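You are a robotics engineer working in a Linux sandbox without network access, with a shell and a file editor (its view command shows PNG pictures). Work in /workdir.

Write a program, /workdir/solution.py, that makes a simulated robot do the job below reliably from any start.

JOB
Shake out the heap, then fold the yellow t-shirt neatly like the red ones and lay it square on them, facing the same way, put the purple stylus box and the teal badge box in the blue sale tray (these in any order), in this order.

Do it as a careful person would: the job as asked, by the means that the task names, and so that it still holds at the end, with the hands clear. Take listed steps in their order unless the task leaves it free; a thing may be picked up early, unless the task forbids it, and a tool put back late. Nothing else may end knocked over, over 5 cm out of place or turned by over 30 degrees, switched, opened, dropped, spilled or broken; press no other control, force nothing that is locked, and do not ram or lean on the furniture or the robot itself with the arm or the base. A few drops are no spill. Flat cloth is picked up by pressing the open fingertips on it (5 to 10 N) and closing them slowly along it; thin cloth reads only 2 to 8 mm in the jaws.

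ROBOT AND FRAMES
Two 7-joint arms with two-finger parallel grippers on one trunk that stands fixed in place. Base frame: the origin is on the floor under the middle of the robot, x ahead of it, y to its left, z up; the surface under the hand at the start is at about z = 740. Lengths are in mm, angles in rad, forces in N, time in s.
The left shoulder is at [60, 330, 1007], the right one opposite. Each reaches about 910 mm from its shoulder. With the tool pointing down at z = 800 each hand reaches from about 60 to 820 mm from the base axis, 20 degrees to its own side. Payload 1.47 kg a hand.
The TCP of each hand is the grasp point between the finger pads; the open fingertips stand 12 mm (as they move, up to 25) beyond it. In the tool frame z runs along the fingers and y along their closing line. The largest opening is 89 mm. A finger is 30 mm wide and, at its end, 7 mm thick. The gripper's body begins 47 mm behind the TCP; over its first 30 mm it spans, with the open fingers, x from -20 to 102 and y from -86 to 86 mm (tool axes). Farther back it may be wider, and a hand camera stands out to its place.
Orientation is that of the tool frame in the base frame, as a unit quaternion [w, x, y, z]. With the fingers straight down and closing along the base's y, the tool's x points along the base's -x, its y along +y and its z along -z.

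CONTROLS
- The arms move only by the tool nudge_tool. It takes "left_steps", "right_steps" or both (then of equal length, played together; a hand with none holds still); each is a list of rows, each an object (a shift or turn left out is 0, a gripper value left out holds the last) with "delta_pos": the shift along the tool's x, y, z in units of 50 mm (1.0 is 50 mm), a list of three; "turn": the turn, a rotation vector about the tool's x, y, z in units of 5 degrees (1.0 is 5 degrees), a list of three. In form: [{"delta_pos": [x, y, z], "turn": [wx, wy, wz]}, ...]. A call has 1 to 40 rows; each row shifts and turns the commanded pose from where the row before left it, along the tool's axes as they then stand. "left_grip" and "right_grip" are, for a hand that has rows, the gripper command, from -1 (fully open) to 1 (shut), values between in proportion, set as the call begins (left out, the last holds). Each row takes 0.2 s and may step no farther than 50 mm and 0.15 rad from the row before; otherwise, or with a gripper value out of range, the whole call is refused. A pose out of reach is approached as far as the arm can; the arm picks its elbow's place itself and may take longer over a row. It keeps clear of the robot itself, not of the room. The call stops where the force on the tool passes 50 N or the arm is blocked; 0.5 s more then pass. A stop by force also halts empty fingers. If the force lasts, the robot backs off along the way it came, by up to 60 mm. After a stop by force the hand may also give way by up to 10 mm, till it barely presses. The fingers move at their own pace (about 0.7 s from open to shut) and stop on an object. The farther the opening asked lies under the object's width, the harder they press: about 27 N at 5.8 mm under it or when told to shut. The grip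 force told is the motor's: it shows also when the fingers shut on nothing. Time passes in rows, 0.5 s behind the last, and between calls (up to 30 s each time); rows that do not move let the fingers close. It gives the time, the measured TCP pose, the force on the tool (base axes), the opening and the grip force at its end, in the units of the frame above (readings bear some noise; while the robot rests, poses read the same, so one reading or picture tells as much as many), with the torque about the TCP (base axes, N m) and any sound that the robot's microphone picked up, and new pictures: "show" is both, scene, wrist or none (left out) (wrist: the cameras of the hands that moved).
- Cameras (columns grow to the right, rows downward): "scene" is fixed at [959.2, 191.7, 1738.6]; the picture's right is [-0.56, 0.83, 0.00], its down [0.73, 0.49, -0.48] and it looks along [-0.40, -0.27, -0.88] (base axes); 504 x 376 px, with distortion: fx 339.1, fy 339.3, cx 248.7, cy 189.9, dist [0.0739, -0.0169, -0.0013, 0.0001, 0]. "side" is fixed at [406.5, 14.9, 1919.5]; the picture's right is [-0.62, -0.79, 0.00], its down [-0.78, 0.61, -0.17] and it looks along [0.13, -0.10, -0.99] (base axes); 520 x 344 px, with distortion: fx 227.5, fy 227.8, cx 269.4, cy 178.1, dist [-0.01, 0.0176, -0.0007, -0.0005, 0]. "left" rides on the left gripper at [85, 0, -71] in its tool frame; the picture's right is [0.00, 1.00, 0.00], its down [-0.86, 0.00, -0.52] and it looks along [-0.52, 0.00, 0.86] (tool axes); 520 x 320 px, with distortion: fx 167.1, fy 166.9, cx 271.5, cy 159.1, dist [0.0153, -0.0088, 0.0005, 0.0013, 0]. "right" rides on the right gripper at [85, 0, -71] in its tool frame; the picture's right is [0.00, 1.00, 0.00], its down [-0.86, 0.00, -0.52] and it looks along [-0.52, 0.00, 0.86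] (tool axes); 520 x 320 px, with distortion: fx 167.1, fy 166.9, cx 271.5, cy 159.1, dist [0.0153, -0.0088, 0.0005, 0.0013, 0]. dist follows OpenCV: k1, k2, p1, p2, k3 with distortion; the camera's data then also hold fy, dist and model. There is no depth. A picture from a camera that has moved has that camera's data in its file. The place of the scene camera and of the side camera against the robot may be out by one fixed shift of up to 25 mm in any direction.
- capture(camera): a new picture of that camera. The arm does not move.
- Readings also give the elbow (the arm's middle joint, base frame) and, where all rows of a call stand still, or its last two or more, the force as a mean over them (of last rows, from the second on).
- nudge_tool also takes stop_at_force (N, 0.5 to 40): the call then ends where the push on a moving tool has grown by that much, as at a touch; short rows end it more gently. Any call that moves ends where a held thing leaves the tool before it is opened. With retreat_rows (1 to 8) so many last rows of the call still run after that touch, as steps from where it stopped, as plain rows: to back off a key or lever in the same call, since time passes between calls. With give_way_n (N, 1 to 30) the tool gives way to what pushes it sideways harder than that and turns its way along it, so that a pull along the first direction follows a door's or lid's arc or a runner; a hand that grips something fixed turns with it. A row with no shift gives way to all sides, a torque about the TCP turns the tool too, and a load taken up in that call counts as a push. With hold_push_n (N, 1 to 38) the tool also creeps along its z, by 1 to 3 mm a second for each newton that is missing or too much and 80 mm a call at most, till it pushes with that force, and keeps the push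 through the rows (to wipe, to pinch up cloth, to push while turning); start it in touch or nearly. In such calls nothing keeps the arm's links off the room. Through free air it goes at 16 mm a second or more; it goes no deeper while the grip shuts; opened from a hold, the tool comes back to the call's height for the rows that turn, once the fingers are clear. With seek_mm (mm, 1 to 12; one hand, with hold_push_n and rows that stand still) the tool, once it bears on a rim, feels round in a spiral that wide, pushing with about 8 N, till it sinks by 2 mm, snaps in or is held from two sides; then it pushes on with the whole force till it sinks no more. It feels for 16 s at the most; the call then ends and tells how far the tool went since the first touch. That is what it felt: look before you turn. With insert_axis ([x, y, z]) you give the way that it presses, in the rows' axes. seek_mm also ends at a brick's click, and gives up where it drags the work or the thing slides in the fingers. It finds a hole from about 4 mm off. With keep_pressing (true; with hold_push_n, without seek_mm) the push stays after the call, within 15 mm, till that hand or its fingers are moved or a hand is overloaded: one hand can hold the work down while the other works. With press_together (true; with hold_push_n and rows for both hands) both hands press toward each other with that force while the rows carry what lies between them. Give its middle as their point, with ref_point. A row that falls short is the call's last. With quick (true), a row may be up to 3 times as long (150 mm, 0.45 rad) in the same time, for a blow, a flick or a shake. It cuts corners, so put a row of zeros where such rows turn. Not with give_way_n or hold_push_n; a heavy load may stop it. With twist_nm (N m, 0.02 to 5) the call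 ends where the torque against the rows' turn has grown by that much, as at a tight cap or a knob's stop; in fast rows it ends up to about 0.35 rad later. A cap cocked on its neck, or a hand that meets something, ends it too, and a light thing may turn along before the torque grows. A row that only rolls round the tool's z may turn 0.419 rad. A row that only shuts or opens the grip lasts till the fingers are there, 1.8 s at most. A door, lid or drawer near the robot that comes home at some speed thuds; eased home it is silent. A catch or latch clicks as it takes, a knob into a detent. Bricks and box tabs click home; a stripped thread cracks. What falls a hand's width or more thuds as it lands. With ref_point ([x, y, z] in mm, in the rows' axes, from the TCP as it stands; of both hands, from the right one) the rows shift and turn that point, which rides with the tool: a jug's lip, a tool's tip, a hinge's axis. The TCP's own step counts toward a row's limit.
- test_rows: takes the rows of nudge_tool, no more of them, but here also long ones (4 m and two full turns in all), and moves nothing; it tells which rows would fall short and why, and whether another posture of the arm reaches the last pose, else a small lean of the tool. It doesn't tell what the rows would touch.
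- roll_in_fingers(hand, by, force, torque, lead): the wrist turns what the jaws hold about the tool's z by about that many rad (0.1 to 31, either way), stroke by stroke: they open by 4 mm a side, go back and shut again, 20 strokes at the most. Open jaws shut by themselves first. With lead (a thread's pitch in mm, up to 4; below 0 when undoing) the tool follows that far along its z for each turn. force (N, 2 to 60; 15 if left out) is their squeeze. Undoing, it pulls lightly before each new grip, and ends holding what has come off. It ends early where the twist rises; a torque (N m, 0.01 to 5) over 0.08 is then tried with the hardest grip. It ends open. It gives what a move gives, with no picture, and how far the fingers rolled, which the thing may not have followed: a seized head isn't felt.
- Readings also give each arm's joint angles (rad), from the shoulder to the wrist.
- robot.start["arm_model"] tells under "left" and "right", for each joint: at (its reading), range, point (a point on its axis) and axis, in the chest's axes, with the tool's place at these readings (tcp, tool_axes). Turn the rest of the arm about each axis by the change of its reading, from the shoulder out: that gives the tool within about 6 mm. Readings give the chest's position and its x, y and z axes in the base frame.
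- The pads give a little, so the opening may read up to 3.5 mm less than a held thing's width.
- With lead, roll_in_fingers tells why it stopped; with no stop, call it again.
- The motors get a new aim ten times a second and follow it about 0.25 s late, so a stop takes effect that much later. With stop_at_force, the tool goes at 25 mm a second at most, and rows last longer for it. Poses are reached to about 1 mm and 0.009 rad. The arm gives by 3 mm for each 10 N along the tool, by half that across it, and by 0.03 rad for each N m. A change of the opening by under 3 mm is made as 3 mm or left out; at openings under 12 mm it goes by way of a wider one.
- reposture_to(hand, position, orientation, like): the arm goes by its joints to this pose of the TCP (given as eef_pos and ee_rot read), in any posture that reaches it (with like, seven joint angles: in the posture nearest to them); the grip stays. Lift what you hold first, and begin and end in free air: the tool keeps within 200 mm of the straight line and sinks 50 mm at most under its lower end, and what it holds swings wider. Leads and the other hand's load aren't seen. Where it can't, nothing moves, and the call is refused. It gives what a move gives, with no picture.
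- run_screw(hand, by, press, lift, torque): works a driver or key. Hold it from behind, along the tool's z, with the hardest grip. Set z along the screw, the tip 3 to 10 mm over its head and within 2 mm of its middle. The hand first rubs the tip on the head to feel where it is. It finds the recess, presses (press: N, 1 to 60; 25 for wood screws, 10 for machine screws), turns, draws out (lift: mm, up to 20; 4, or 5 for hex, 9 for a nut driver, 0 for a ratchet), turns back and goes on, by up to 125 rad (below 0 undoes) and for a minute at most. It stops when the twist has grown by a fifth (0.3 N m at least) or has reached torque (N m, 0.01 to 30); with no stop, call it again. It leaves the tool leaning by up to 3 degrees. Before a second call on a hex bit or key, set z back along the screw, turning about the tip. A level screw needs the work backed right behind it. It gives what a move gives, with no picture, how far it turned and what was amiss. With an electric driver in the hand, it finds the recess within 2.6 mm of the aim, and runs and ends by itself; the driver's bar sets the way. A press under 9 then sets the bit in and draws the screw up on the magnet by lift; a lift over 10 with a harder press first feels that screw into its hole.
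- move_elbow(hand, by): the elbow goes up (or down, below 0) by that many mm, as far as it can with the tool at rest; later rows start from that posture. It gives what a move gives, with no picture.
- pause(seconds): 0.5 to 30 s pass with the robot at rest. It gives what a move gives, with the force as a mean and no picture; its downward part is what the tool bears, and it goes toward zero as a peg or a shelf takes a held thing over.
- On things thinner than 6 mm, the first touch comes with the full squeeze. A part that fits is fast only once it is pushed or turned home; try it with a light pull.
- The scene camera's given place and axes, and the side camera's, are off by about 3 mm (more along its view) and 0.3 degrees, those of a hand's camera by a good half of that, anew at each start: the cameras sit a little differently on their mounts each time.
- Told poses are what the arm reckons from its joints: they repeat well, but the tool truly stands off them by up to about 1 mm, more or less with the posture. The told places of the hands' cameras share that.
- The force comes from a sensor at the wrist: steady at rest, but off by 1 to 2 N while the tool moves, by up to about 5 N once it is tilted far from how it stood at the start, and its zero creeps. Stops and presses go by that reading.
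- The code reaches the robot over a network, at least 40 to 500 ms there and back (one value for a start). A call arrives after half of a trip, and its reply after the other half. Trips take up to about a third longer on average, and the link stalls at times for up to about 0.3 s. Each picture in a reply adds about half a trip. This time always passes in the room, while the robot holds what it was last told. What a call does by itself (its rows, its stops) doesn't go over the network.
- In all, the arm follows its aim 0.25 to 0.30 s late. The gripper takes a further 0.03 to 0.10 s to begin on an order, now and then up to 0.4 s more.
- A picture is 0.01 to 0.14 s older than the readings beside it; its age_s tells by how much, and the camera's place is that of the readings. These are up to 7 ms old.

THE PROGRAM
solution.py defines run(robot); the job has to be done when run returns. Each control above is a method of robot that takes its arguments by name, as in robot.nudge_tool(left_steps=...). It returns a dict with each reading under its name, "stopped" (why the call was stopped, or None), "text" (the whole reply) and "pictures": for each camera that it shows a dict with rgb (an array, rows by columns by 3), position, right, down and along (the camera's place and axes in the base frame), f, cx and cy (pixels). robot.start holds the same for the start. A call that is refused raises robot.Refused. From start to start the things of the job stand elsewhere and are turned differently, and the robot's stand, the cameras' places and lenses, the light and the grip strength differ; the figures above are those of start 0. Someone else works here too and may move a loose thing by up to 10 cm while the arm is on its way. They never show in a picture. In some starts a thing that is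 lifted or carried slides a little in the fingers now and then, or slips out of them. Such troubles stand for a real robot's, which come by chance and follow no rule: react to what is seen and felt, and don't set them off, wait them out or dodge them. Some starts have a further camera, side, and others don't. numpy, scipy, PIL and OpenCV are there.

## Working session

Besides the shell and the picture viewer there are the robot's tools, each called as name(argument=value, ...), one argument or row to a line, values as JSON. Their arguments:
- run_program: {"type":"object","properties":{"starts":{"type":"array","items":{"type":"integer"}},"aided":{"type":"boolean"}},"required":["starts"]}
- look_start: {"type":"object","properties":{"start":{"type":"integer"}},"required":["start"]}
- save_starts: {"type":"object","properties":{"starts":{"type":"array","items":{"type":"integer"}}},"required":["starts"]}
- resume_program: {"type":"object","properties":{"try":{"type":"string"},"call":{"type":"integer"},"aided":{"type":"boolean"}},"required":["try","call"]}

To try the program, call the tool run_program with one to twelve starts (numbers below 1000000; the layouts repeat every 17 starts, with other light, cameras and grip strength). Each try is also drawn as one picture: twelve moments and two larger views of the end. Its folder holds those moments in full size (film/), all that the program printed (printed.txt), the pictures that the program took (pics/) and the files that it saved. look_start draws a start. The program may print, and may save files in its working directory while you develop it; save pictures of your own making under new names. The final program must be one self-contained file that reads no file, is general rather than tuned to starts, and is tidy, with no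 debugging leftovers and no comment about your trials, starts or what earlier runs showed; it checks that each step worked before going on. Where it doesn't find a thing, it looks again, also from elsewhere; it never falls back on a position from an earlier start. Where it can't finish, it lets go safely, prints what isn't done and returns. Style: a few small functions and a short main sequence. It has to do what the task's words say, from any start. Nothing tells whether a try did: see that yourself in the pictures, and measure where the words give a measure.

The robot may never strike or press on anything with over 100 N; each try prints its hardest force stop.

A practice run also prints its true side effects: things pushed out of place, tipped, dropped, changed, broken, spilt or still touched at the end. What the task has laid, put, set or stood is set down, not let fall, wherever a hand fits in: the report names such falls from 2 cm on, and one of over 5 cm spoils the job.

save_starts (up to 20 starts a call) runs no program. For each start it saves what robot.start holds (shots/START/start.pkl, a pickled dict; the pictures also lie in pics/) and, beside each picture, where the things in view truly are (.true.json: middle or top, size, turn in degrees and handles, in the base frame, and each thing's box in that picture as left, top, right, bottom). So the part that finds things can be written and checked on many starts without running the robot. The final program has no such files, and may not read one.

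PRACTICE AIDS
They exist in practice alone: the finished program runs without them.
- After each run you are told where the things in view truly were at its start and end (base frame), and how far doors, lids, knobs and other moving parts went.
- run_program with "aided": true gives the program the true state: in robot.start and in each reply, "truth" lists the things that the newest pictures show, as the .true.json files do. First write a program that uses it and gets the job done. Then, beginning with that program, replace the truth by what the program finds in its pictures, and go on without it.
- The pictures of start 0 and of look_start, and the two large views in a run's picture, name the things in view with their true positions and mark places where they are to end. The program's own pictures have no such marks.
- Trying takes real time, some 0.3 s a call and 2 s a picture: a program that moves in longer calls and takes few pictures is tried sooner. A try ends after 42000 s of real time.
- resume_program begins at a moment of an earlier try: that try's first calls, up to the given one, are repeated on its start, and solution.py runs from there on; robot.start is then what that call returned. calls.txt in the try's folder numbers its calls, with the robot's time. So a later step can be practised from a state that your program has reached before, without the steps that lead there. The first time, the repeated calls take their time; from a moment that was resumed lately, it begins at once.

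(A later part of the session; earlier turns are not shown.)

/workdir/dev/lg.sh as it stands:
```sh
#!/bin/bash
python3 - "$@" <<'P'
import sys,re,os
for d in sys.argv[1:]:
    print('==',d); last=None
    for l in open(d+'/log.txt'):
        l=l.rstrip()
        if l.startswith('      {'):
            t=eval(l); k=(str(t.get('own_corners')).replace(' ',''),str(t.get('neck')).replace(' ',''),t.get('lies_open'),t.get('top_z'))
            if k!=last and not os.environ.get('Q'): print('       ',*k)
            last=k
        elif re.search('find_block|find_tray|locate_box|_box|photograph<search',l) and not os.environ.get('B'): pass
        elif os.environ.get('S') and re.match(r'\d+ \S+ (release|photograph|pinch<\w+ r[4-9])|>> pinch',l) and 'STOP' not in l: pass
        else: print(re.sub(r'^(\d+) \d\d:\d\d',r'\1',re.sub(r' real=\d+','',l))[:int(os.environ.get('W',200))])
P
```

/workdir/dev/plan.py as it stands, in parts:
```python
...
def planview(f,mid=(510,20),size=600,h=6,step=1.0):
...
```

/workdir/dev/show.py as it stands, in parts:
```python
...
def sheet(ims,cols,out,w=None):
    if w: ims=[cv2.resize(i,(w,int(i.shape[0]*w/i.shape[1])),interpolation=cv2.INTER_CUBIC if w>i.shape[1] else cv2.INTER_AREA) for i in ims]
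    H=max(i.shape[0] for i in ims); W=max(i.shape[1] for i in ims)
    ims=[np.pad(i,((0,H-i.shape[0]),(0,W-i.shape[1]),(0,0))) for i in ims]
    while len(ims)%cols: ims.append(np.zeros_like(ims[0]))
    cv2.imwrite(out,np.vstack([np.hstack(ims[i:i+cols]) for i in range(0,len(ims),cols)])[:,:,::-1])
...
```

View /workdir/view/a.png

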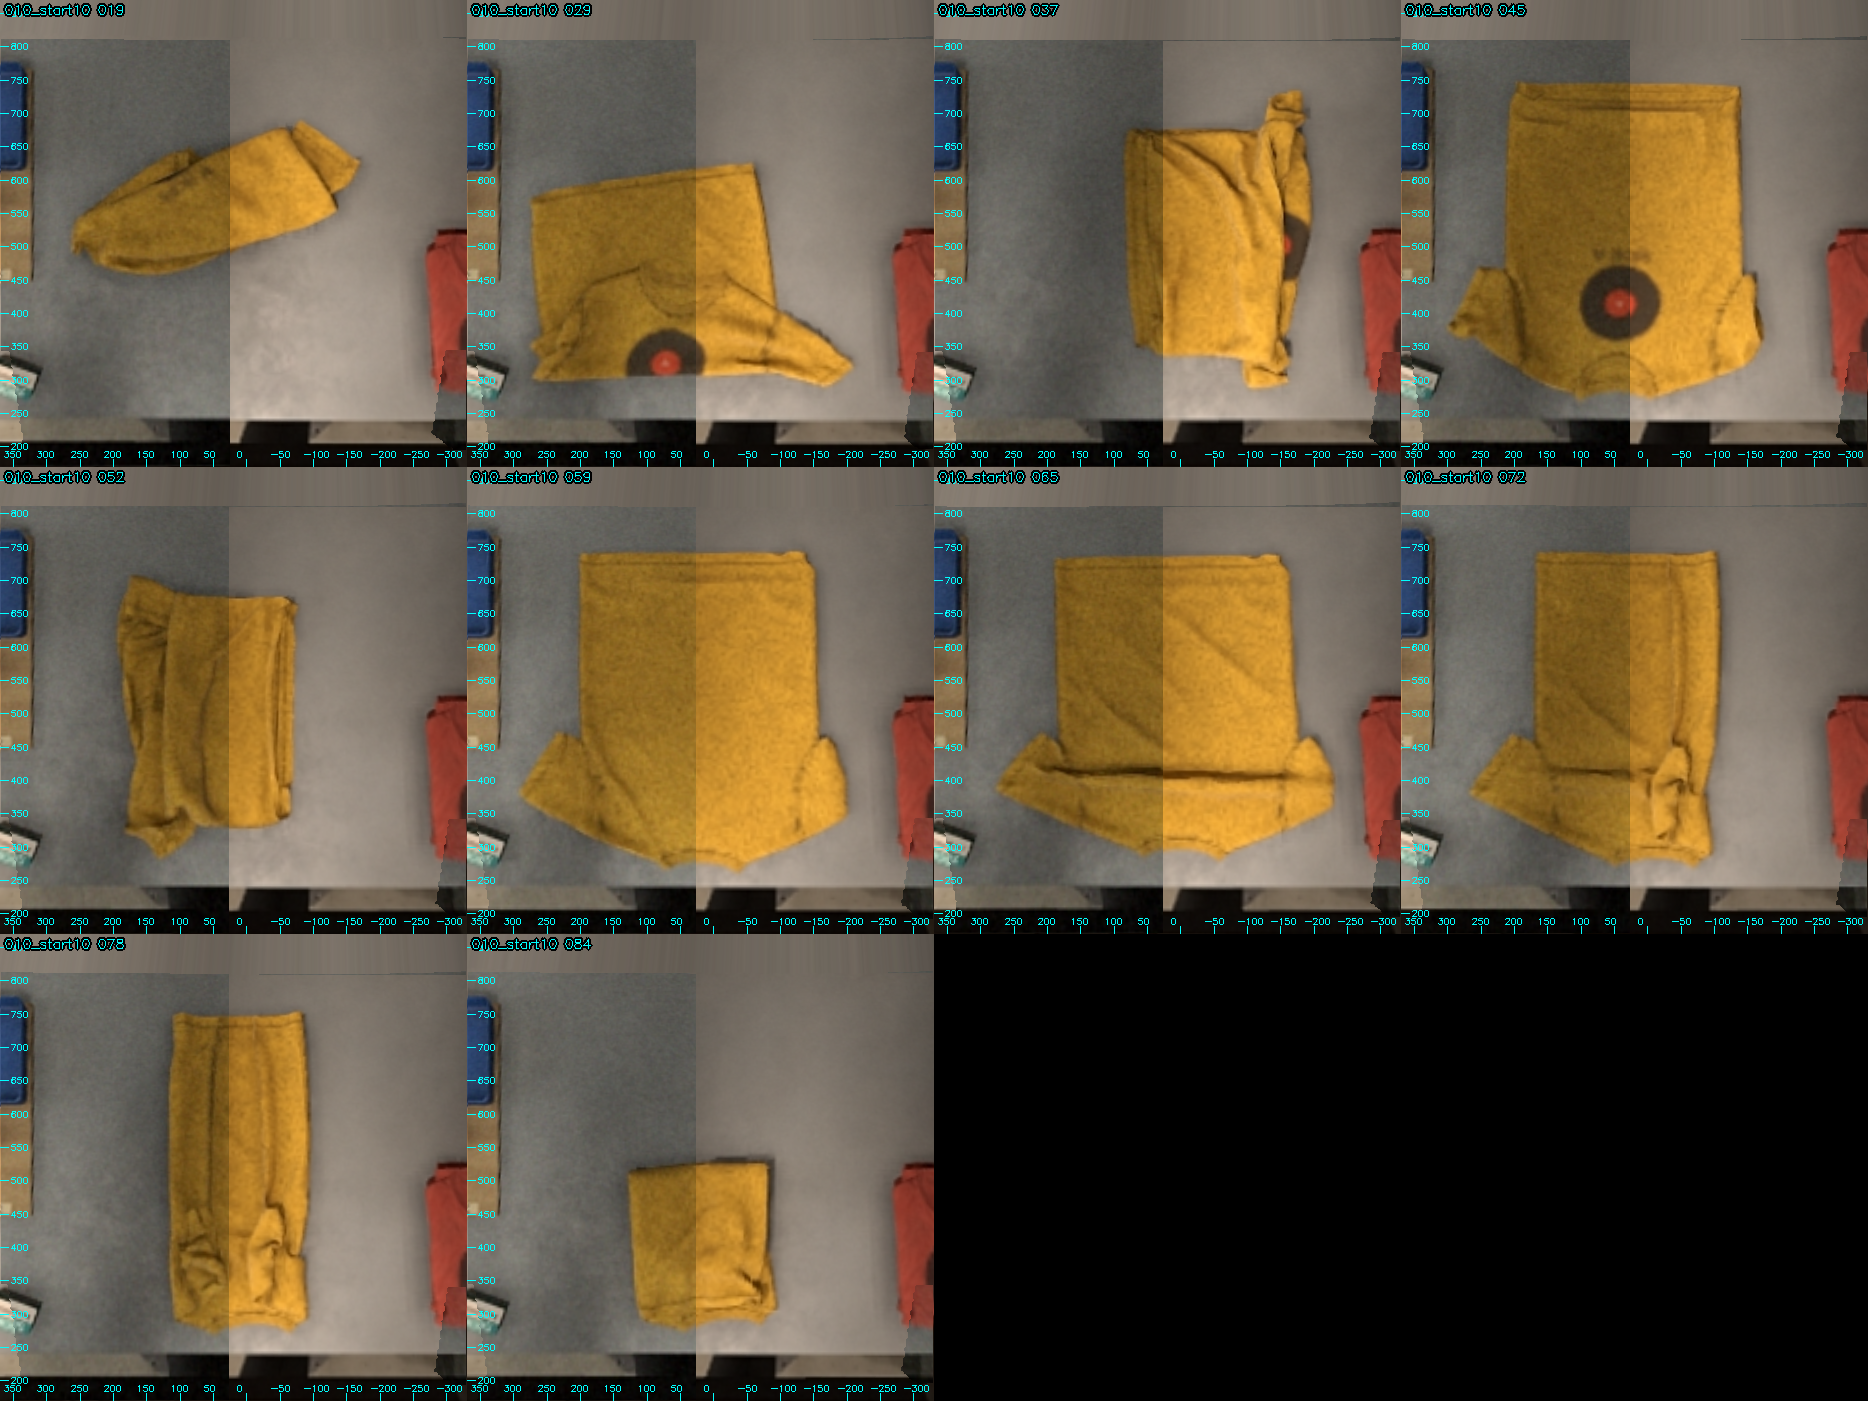

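```bash
cd /workdir; S=1 W=150 dev/lg.sh runs/010_start4; ls runs/010_start4/pics | grep left.png | tr '\n' ' '
```

```text
== runs/010_start4
1 unwind r0 t=3.8 L[450,330,1050] F[0,0,-1] w88.9 R[420,-194,1070] F[0,0,0] w88.9
        [[595,-566,742],[667,-537,741],[706,-654,741],[605,-495,743]] [775,-597,742] 0.17 867
2 unwind r0 t=7.4 L[450,330,1050] F[0,0,0] w88.9 R[450,-330,1050] F[0,0,0] w88.9
<< find_pile block [ 341. -508.] 2.0 213x195
8 find_shirt<shake_out r3 t=19.1 L[400,364,1095] F[0,0,0] w88.9
<< find_shirt sight [ 678. -560.] area 30 hidden 0 ink 139
>> trail
10 trail<shake_out r1 t=21.8 L[401,364,1095] F[0,0,0] w88.9
        [[595,-566,742],[668,-537,741],[706,-654,741],[608,-496,741]] [775,-597,742] 0.17 861
12 pinch<trail r2 t=25.7 R[574,-512,776] F[0,0,0] w4.7
        [[594,-566,742],[667,-537,742],[706,-654,741],[604,-502,741]] [775,-595,742] 0.17 862
13 carry<trail r31 t=32.6 R[442,114,780] F[0,0,1] w4.7
        [[532,-113,759],[528,-209,742],[514,-296,755],[460,92,743]] [613,-68,742] 0.38 804
        [[532,-114,758],[528,-210,742],[514,-296,755],[457,88,743]] [613,-68,742] 0.39 804
<< trail ([442,114])
<< find_shirt sight [507. -94.] area 66 hidden 0 ink 1659
>> spread   ([508,-302] [440,126])
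        [[532,-114,758],[528,-210,742],[515,-295,751],[459,86,743]] [613,-68,742] 0.39 804
17 pinch<spread r2 t=40.5 L[447,114,777] F[0,0,0] w7.2 R[508,-288,777] F[0,0,0] w3.2
        [[532,-114,758],[528,-210,742],[509,-290,760],[466,88,745]] [613,-67,742] 0.37 800
18 carry<spread r8 t=43.1 L[528,100,1264] F[0,0,0] w7.2 R[530,-311,1264] F[0,0,0] w3.2
        [[510,73,989],[517,-134,908],[531,-313,1248],[553,72,1237]] [562,-84,1099] 0.15 1268
19 spread<shake_out r22 t=45.4 L[528,129,1263] F[0,-2,0] w7.2 R[530,-340,1264] F[0,2,0] w3.2 STOP stopped in row 8 (right hand): the force on the tool
        [[499,79,990],[507,-150,943],[532,-342,1248],[551,100,1234]] [554,-89,1126] 0.13 1265
20 carry<spread r23 t=50.6 L[267,112,775] F[1,0,2] w7.2 R[266,-328,774] F[1,0,0] w3.2
        [[464,72,742],[571,-154,742],[266,-331,757],[287,88,743]] [407,-95,746] 0.54 776
        [[464,72,742],[571,-154,742],[269,-331,755],[285,89,747]] [407,-95,746] 0.56 776
<< spread (([267,111] [267,-323]) 467)
<< find_shirt sight [390. -63.] area 98 hidden 0 ink 1048
>> spread   ([574,-162] [262,120])
        [[464,72,742],[572,-154,742],[269,-331,755],[285,88,744]] [407,-95,746] 0.56 774
24 pinch<spread r2 t=62.7 L[267,108,779] F[0,0,0] w7.6 R[561,-160,776] F[0,0,0] w3.6
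        [[464,70,742],[567,-163,750],[279,-335,755],[280,84,751]] [409,-93,746] 0.54 786
25 carry<spread r8 t=65.4 L[527,94,1265] F[0,0,0] w7.2 R[529,-304,1265] F[0,0,0] w3.6
        [[541,-65,1027],[533,-310,1239],[513,-146,901],[527,67,1238]] [503,-131,1163] 0.17 1268
26 spread<shake_out r23 t=67.8 L[528,128,1265] F[0,-2,0] w7.2 R[529,-337,1266] F[0,2,0] w3.6 STOP stopped in row 9 (left hand): the force on the tool 
        [[566,-71,1064],[534,-342,1238],[521,-151,930],[525,95,1239]] [495,-107,1180] 0.17 1269
27 carry<spread r23 t=73.1 L[266,114,774] F[0,0,0] w7.2 R[266,-324,774] F[0,1,0] w3.6
        [[455,-69,761],[269,-329,745],[544,-116,755],[258,85,746]] [332,-82,742] 0.37 781
        [[455,-69,760],[273,-323,743],[544,-116,755],[267,82,749]] [332,-82,742] 0.38 788
<< spread (([267,110] [267,-321]) 463)
<< find_shirt sight [350. -85.] area 63 hidden 0 ink 0
>> spread   ([546,-124] [278,128])
        [[456,-69,760],[273,-323,743],[550,-113,745],[266,81,749]] [332,-82,742] 0.38 788
31 pinch<spread r2 t=82.2 L[271,119,778] F[0,0,-1] w5.0 R[532,-120,777] F[0,0,0] w3.6
        [[455,-70,761],[273,-323,743],[544,-125,754],[267,84,759]] [332,-82,742] 0.36 791
32 carry<spread r8 t=85.4 L[526,72,1264] F[0,0,0] w4.7 R[530,-282,1264] F[0,0,0] w3.2
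        [[451,-99,1068],[490,-165,894],[536,-295,1242],[511,48,1242]] [499,-61,1081] 0.14 1269
33 spread<shake_out r27 t=88.0 L[526,110,1265] F[0,-2,0] w4.7 R[529,-321,1264] F[0,1,0] w3.2 STOP stopped in row 10 (left hand): the force on the tool
        [[446,49,1083],[456,-156,929],[536,-334,1242],[510,87,1249]] [500,-70,1118] 0.16 1270
34 carry<spread r23 t=94.1 L[265,94,775] F[0,0,0] w4.7 R[268,-304,774] F[0,1,0] w3.2
        [[329,43,750],[550,-100,742],[272,-317,751],[248,74,759]] [359,-60,769] 0.36 788
        [[327,43,752],[549,-99,742],[264,-304,753],[199,57,771]] [360,-60,769] 0.38 808
<< spread (([267,93] [267,-305]) 429)
        [[327,43,751],[549,-99,742],[264,-304,753],[198,56,771]] [360,-60,769] 0.38 808
<< find_shirt sight [362. -96.] area 58 hidden 0 ink 215
<< find_hem shirt [ 255. -142.] -1.1 score 0.15 flat False print False cuffs [ 14. 201.] [140. 200.]
<< fit_shirt shirt [ 248. -137.] -0.9 score 0.20 flat False print False cuffs [ 20. 209.] [136. 204.]
>> turn_hem   {left:[272,9,740,-91,0] right:[254,-281,740,-91,0]} 180
        [[327,45,749],[550,-99,742],[264,-305,751],[210,48,768]] [365,-61,768] 0.37 809
38 pinch<turn_hem r2 t=103.9 L[270,10,781] F[1,0,6] w7.6 R[254,-281,778] F[0,0,0] w4.3
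        [[332,50,754],[547,-102,742],[255,-302,764],[215,52,765]] [356,-60,772] 0.37 808
39 carry<turn_hem r24 t=109.4 L[364,-49,774] F[-1,2,9] w6.8 R[656,-51,770] F[0,0,1] w4.0
        [[400,99,742],[436,142,741],[676,-49,756],[292,65,756]] [432,29,780] 0.33 801
        [[403,106,742],[439,146,741],[681,-48,752],[283,74,755]] [441,40,780] 0.36 802
42 find_shirt<shake_out r5 t=115.9 L[399,365,1095] F[0,0,0] w88.9
<< find_shirt sight [467.  22.] area 53 hidden 0 ink 563
>> spread   ([687,-54] [287,4])
        [[403,106,742],[439,146,741],[681,-48,752],[283,73,753]] [441,40,780] 0.36 802
51 pinch<spread r2 t=135.1 L[300,8,778] F[0,0,0] w7.2 R[674,-50,778] F[0,0,0] w3.6
        [[403,108,742],[440,147,741],[679,-50,767],[284,60,752]] [441,42,779] 0.34 803
52 carry<spread r8 t=137.7 L[525,88,1265] F[0,0,1] w6.5 R[528,-295,1267] F[0,1,1] w3.6
        [[615,13,1005],[544,-146,896],[530,-301,1256],[562,95,1190]] [585,-58,1137] 0.2 1265
53 spread<shake_out r25 t=139.9 L[526,116,1266] F[0,-2,0] w6.5 R[529,-324,1264] F[0,3,0] w3.6 STOP stopped in row 8 (right hand): the force on the too
        [[614,69,999],[541,-156,916],[530,-331,1254],[565,123,1189]] [570,-57,1162] 0.16 1263
54 carry<spread r23 t=145.2 L[269,98,774] F[1,0,4] w6.1 R[268,-310,774] F[0,0,0] w3.6
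        [[533,100,754],[596,-159,754],[268,-317,763],[329,122,751]] [369,-56,746] 0.6 791
        [[533,101,753],[596,-159,754],[267,-315,754],[344,130,747]] [369,-56,746] 0.62 783
<< spread (([267,97] [267,-308]) 437)
<< find_shirt sight [404. -45.] area 107 hidden 0 ink 232
>> spread   ([600,-152] [270,124])
        [[533,101,753],[599,-165,746],[267,-315,754],[345,128,747]] [369,-56,746] 0.62 788
58 pinch<spread r2 t=159.1 L[279,114,776] F[0,0,0] w7.6 R[588,-148,778] F[0,0,0] w3.6
        [[549,92,753],[605,-155,757],[278,-313,754],[329,127,747]] [374,-56,746] 0.59 790
59 carry<spread r8 t=161.4 L[529,98,1261] F[1,-1,-1] w7.2 R[531,-307,1264] F[0,1,-1] w3.2
        [[587,-69,1035],[538,-324,1244],[534,-153,894],[562,65,1200]] [482,54,1054] 0.16 1258
60 spread<shake_out r22 t=163.6 L[528,125,1264] F[0,-2,0] w7.2 R[530,-335,1266] F[0,2,0] w3.2 STOP stopped in row 8 (right hand): the force on the too
        [[569,-77,1062],[537,-352,1246],[524,-157,917],[559,88,1203]] [478,77,1059] 0.16 1262
61 carry<spread r23 t=168.9 L[264,110,776] F[1,-1,4] w6.8 R[268,-321,772] F[0,1,0] w3.2
        [[445,-70,756],[274,-338,751],[580,-131,748],[304,82,760]] [417,91,741] 0.5 782
        [[445,-71,756],[266,-338,751],[581,-131,748],[316,70,772]] [428,90,742] 0.51 788
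<< spread (([267,107] [267,-319]) 458)
<< find_shirt sight [383. -65.] area 87 hidden 0 ink 433
>> spread   ([580,-138] [264,120])
        [[445,-71,756],[266,-338,751],[583,-130,744],[307,71,780]] [428,90,742] 0.51 790
65 pinch<spread r2 t=181.9 L[266,111,779] F[0,0,-1] w8.3 R[568,-132,777] F[0,0,0] w4.0
        [[450,-71,757],[268,-337,751],[577,-136,757],[307,79,790]] [430,91,741] 0.49 798
66 carry<spread r8 t=184.3 L[527,88,1265] F[1,-1,0] w7.9 R[528,-296,1266] F[0,0,0] w4.0
        [[444,52,990],[528,-170,881],[533,-306,1246],[515,25,1252]] [527,-64,1099] 0.14 1266
67 spread<shake_out r24 t=186.9 L[526,125,1265] F[0,-3,0] w7.9 R[528,-334,1265] F[0,3,0] w4.0 STOP stopped in row 10 (left hand): the force on the too
        [[436,103,992],[527,-181,911],[533,-343,1245],[511,61,1255]] [525,-67,1140] 0.11 1266
68 carry<spread r23 t=192.2 L[269,106,777] F[2,0,8] w7.6 R[268,-318,774] F[0,0,0] w4.0
        [[431,82,741],[596,-154,742],[271,-328,754],[248,45,761]] [365,-57,746] 0.55 779
        [[431,81,741],[595,-154,742],[271,-326,748],[198,63,750]] [365,-57,746] 0.59 795
<< spread (([267,106] [267,-318]) 457)
<< find_shirt sight [387. -56.] area 101 hidden 0 ink 419
>> spread   ([594,-150] [218,104])
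        [[431,81,741],[596,-155,742],[271,-326,748],[196,61,743]] [365,-57,746] 0.59 777
72 pinch<spread r2 t=206.3 L[223,93,778] F[0,0,0] w7.6 R[585,-144,778] F[0,0,0] w2.9
        [[427,76,741],[596,-150,762],[293,-336,748],[206,62,749]] [361,-57,746] 0.56 788
73 carry<spread r8 t=209.7 L[527,111,1265] F[0,-1,-1] w7.2 R[531,-321,1265] F[0,1,0] w2.9
        [[549,-65,1032],[533,-333,1247],[514,-137,909],[502,105,1221]] [508,-82,1180] 0.16 1274
74 spread<shake_out r20 t=211.7 L[527,134,1265] F[0,-3,0] w7.2 R[530,-346,1266] F[0,2,0] w2.9 STOP stopped in row 7 (right hand): the force on the too
        [[551,-67,1059],[533,-354,1240],[481,-135,934],[501,128,1220]] [501,-63,1203] 0.18 1274
75 carry<spread r23 t=217.2 L[267,118,774] F[1,-1,1] w6.8 R[269,-330,773] F[0,1,0] w2.9
        [[460,-60,772],[270,-339,748],[524,-74,747],[231,115,748]] [299,-52,742] 0.35 784
        [[460,-59,772],[272,-327,747],[524,-74,747],[233,115,747]] [300,-51,742] 0.35 785
<< spread (([267,117] [267,-329]) 478)
!! shake_out Trouble('the shirt could not be spread out flat')
77 clear_hands r5 t=221.2 L[266,118,1016] F[0,-1,0] w88.9 R[268,-330,1014] F[1,0,0] w88.6
        [[460,-59,772],[272,-327,747],[524,-74,747],[232,115,747]] [300,-51,742] 0.35 785
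000_left.png 006_left.png 008_left.png 009_left.png 020_left.png 030_left.png 041_left.png 051_left.png 058_left.png 077_left.png 087_left.png 096_left.png 106_left.png 107_left.png 108_left.png 109_left.png 118_left.png 119_left.png 120_left.png 121_left.png 122_left.png 123_left.png 131_left.png 133_left.png 
```

```bash
cd /workdir; python3 dev/plan.py 4 450,-90 700 1.5 $(for n in 020 030 041 051 058 077 087 096; do echo runs/010_start4/pics/${n}_left.png; done); cp view/a.png view/b.png; ls runs/010_start4/film runs/010_start10/film; B=1 Q=1 W=140 dev/lg.sh runs/010_start4 | sed -n '/^41 /,/^50 /p'
```

```text
runs/010_start10/film:
00_0s.png
01_18s.png
02_33s.png
03_58s.png
04_77s.png
05_96s.png
06_111s.png
07_137s.png
08_164s.png
09_196s.png
10_221s.png
11_256s.png

runs/010_start4/film:
00_0s.png
01_19s.png
02_39s.png
03_57s.png
04_73s.png
05_94s.png
06_116s.png
07_145s.png
08_171s.png
09_206s.png
10_242s.png
11_272s.png
41 photograph<look_at_lane r5 t=114.2 L[363,-48,878] F[0,0,0] w88.9 R[656,-51,966] F[0,0,0] w88.9 | he arm can: row 1 (row 1: the arm would 
42 find_shirt<shake_out r5 t=115.9 L[399,365,1095] F[0,0,0] w88.9
43 photograph<look_down r7 t=118.1 R[494,-486,1115] F[0,0,1] w88.9
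44 photograph<look_down r3 t=119.4 R[585,-485,1115] F[0,0,1] w88.9
45 photograph<look_down r4 t=121.2 R[585,-665,1115] F[0,0,1] w88.9
46 photograph<look_down r6 t=123.9 R[606,-257,1116] F[0,0,1] w88.9
47 photograph<look_down r5 t=125.8 R[606,-6,1115] F[-1,0,2] w88.9
48 photograph<look_down r7 t=128.0 R[316,-406,1115] F[-1,0,1] w88.9
49 photograph<look_down r5 t=129.9 R[316,-106,1115] F[0,0,2] w88.9
<< find_shirt sight [467.  22.] area 53 hidden 0 ink 563
>> spread   ([687,-54] [287,4])
>> pinch  {left:[300,9,740,22,0] right:[674,-51,740,-14,0]} 40
50 pinch<spread r7 t=133.1 L[301,8,770] F[0,1,10] w40.3 R[673,-50,766] F[0,0,0] w39.6
```

View /workdir/view/b.png

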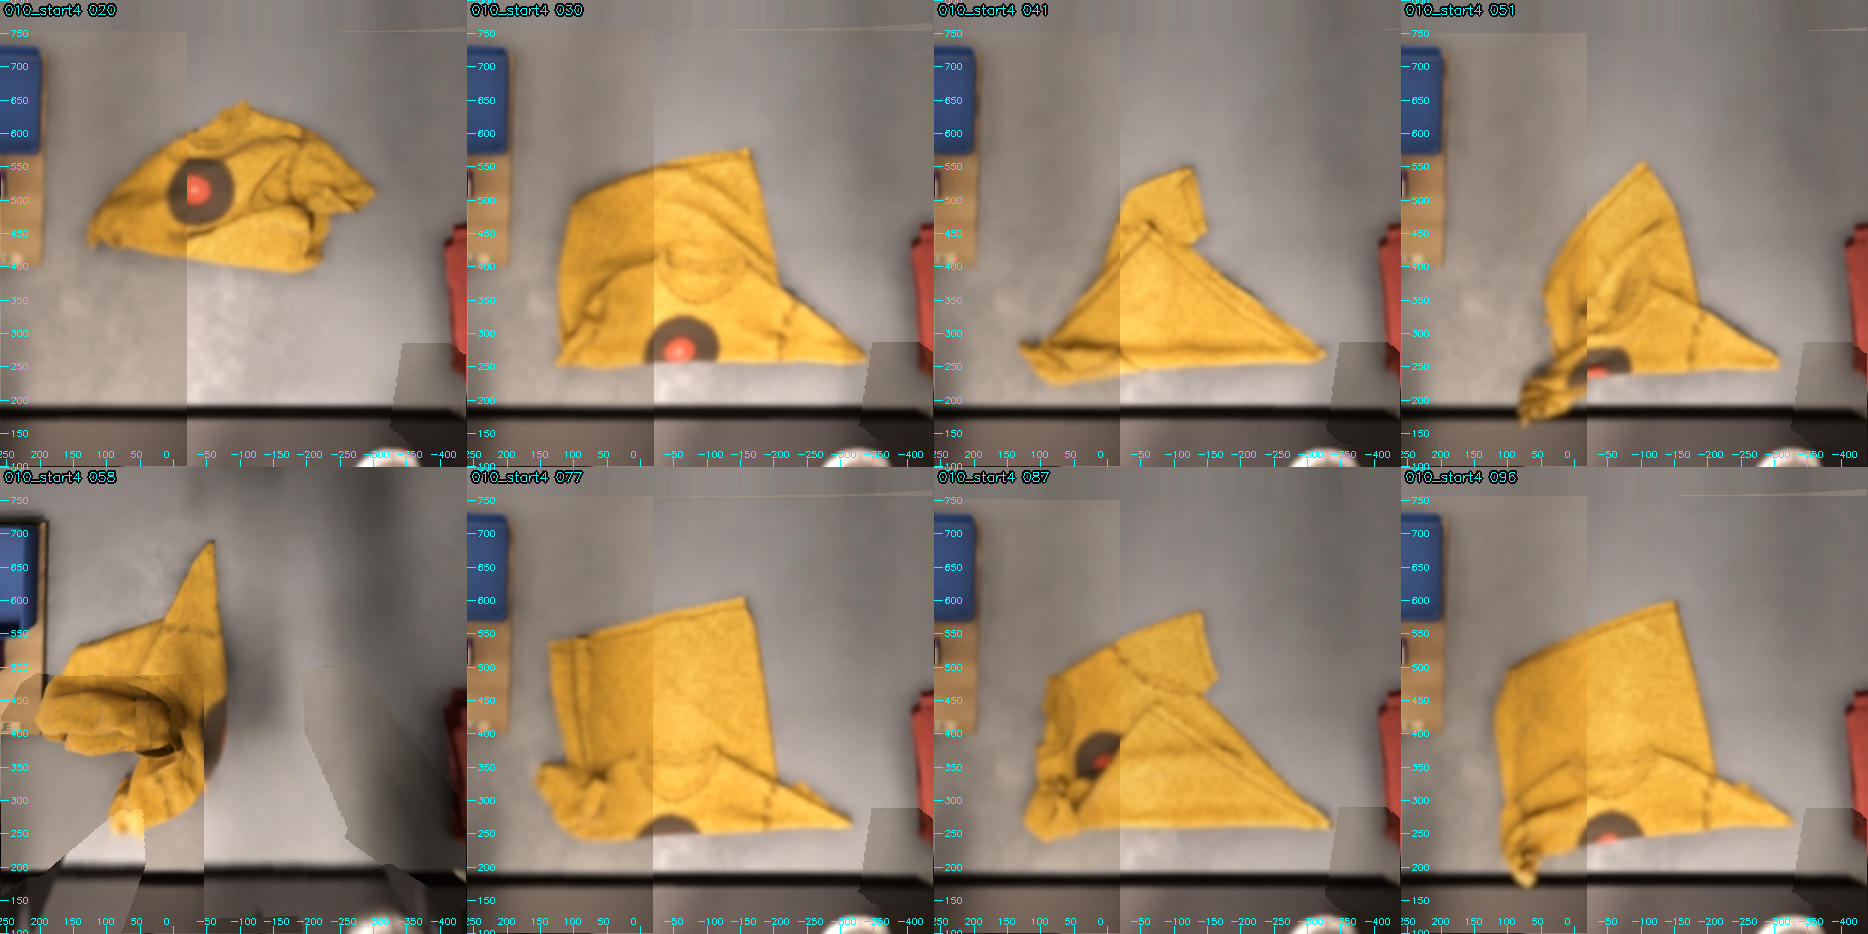

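```bash
cd /workdir; grep -n '^41 ' runs/010_start4/log.txt; grep -n '^4[01] ' runs/010_start4/calls.txt | cut -c1-300; cat > /tmp/d2.py <<'E'
import sys; sys.path[:0]=['/workdir/dev']; from plan import *
ims=[planview('/workdir/runs/010_start10/pics/085_right.png',(400,-370),330,41,0.6),planview('/workdir/runs/010_start10/pics/094_right.png',(400,-370),330,55,0.6)]
for f,box in(('film/10_221s.png',None),):
    im=cv2.imread('/workdir/runs/010_start10/'+f)[...,::-1]; print(im.shape); ims.append(cv2.resize(im[80:190,130:270],None,fx=5,fy=5,interpolation=cv2.INTER_CUBIC))
sheet(ims,3,'/workdir/view/a.png')
E
python3 /tmp/d2.py
```

```text
104:41 16:53 photograph<look_at_lane r5 t=114.2 real=6 L[363,-48,878] F[0,0,0] w88.9 R[656,-51,966] F[0,0,0] w88.9 | he arm can: row 1 (row 1: the arm would meet the other arm; short by 88.0 mm and 0.0 rad) right_eef_pos: [656.3, -51.0, 966.2] right_ee_rot:
40:40 112.7 s nudge_tool
41:41 114.2 s nudge_tool
(400, 640, 3)
```

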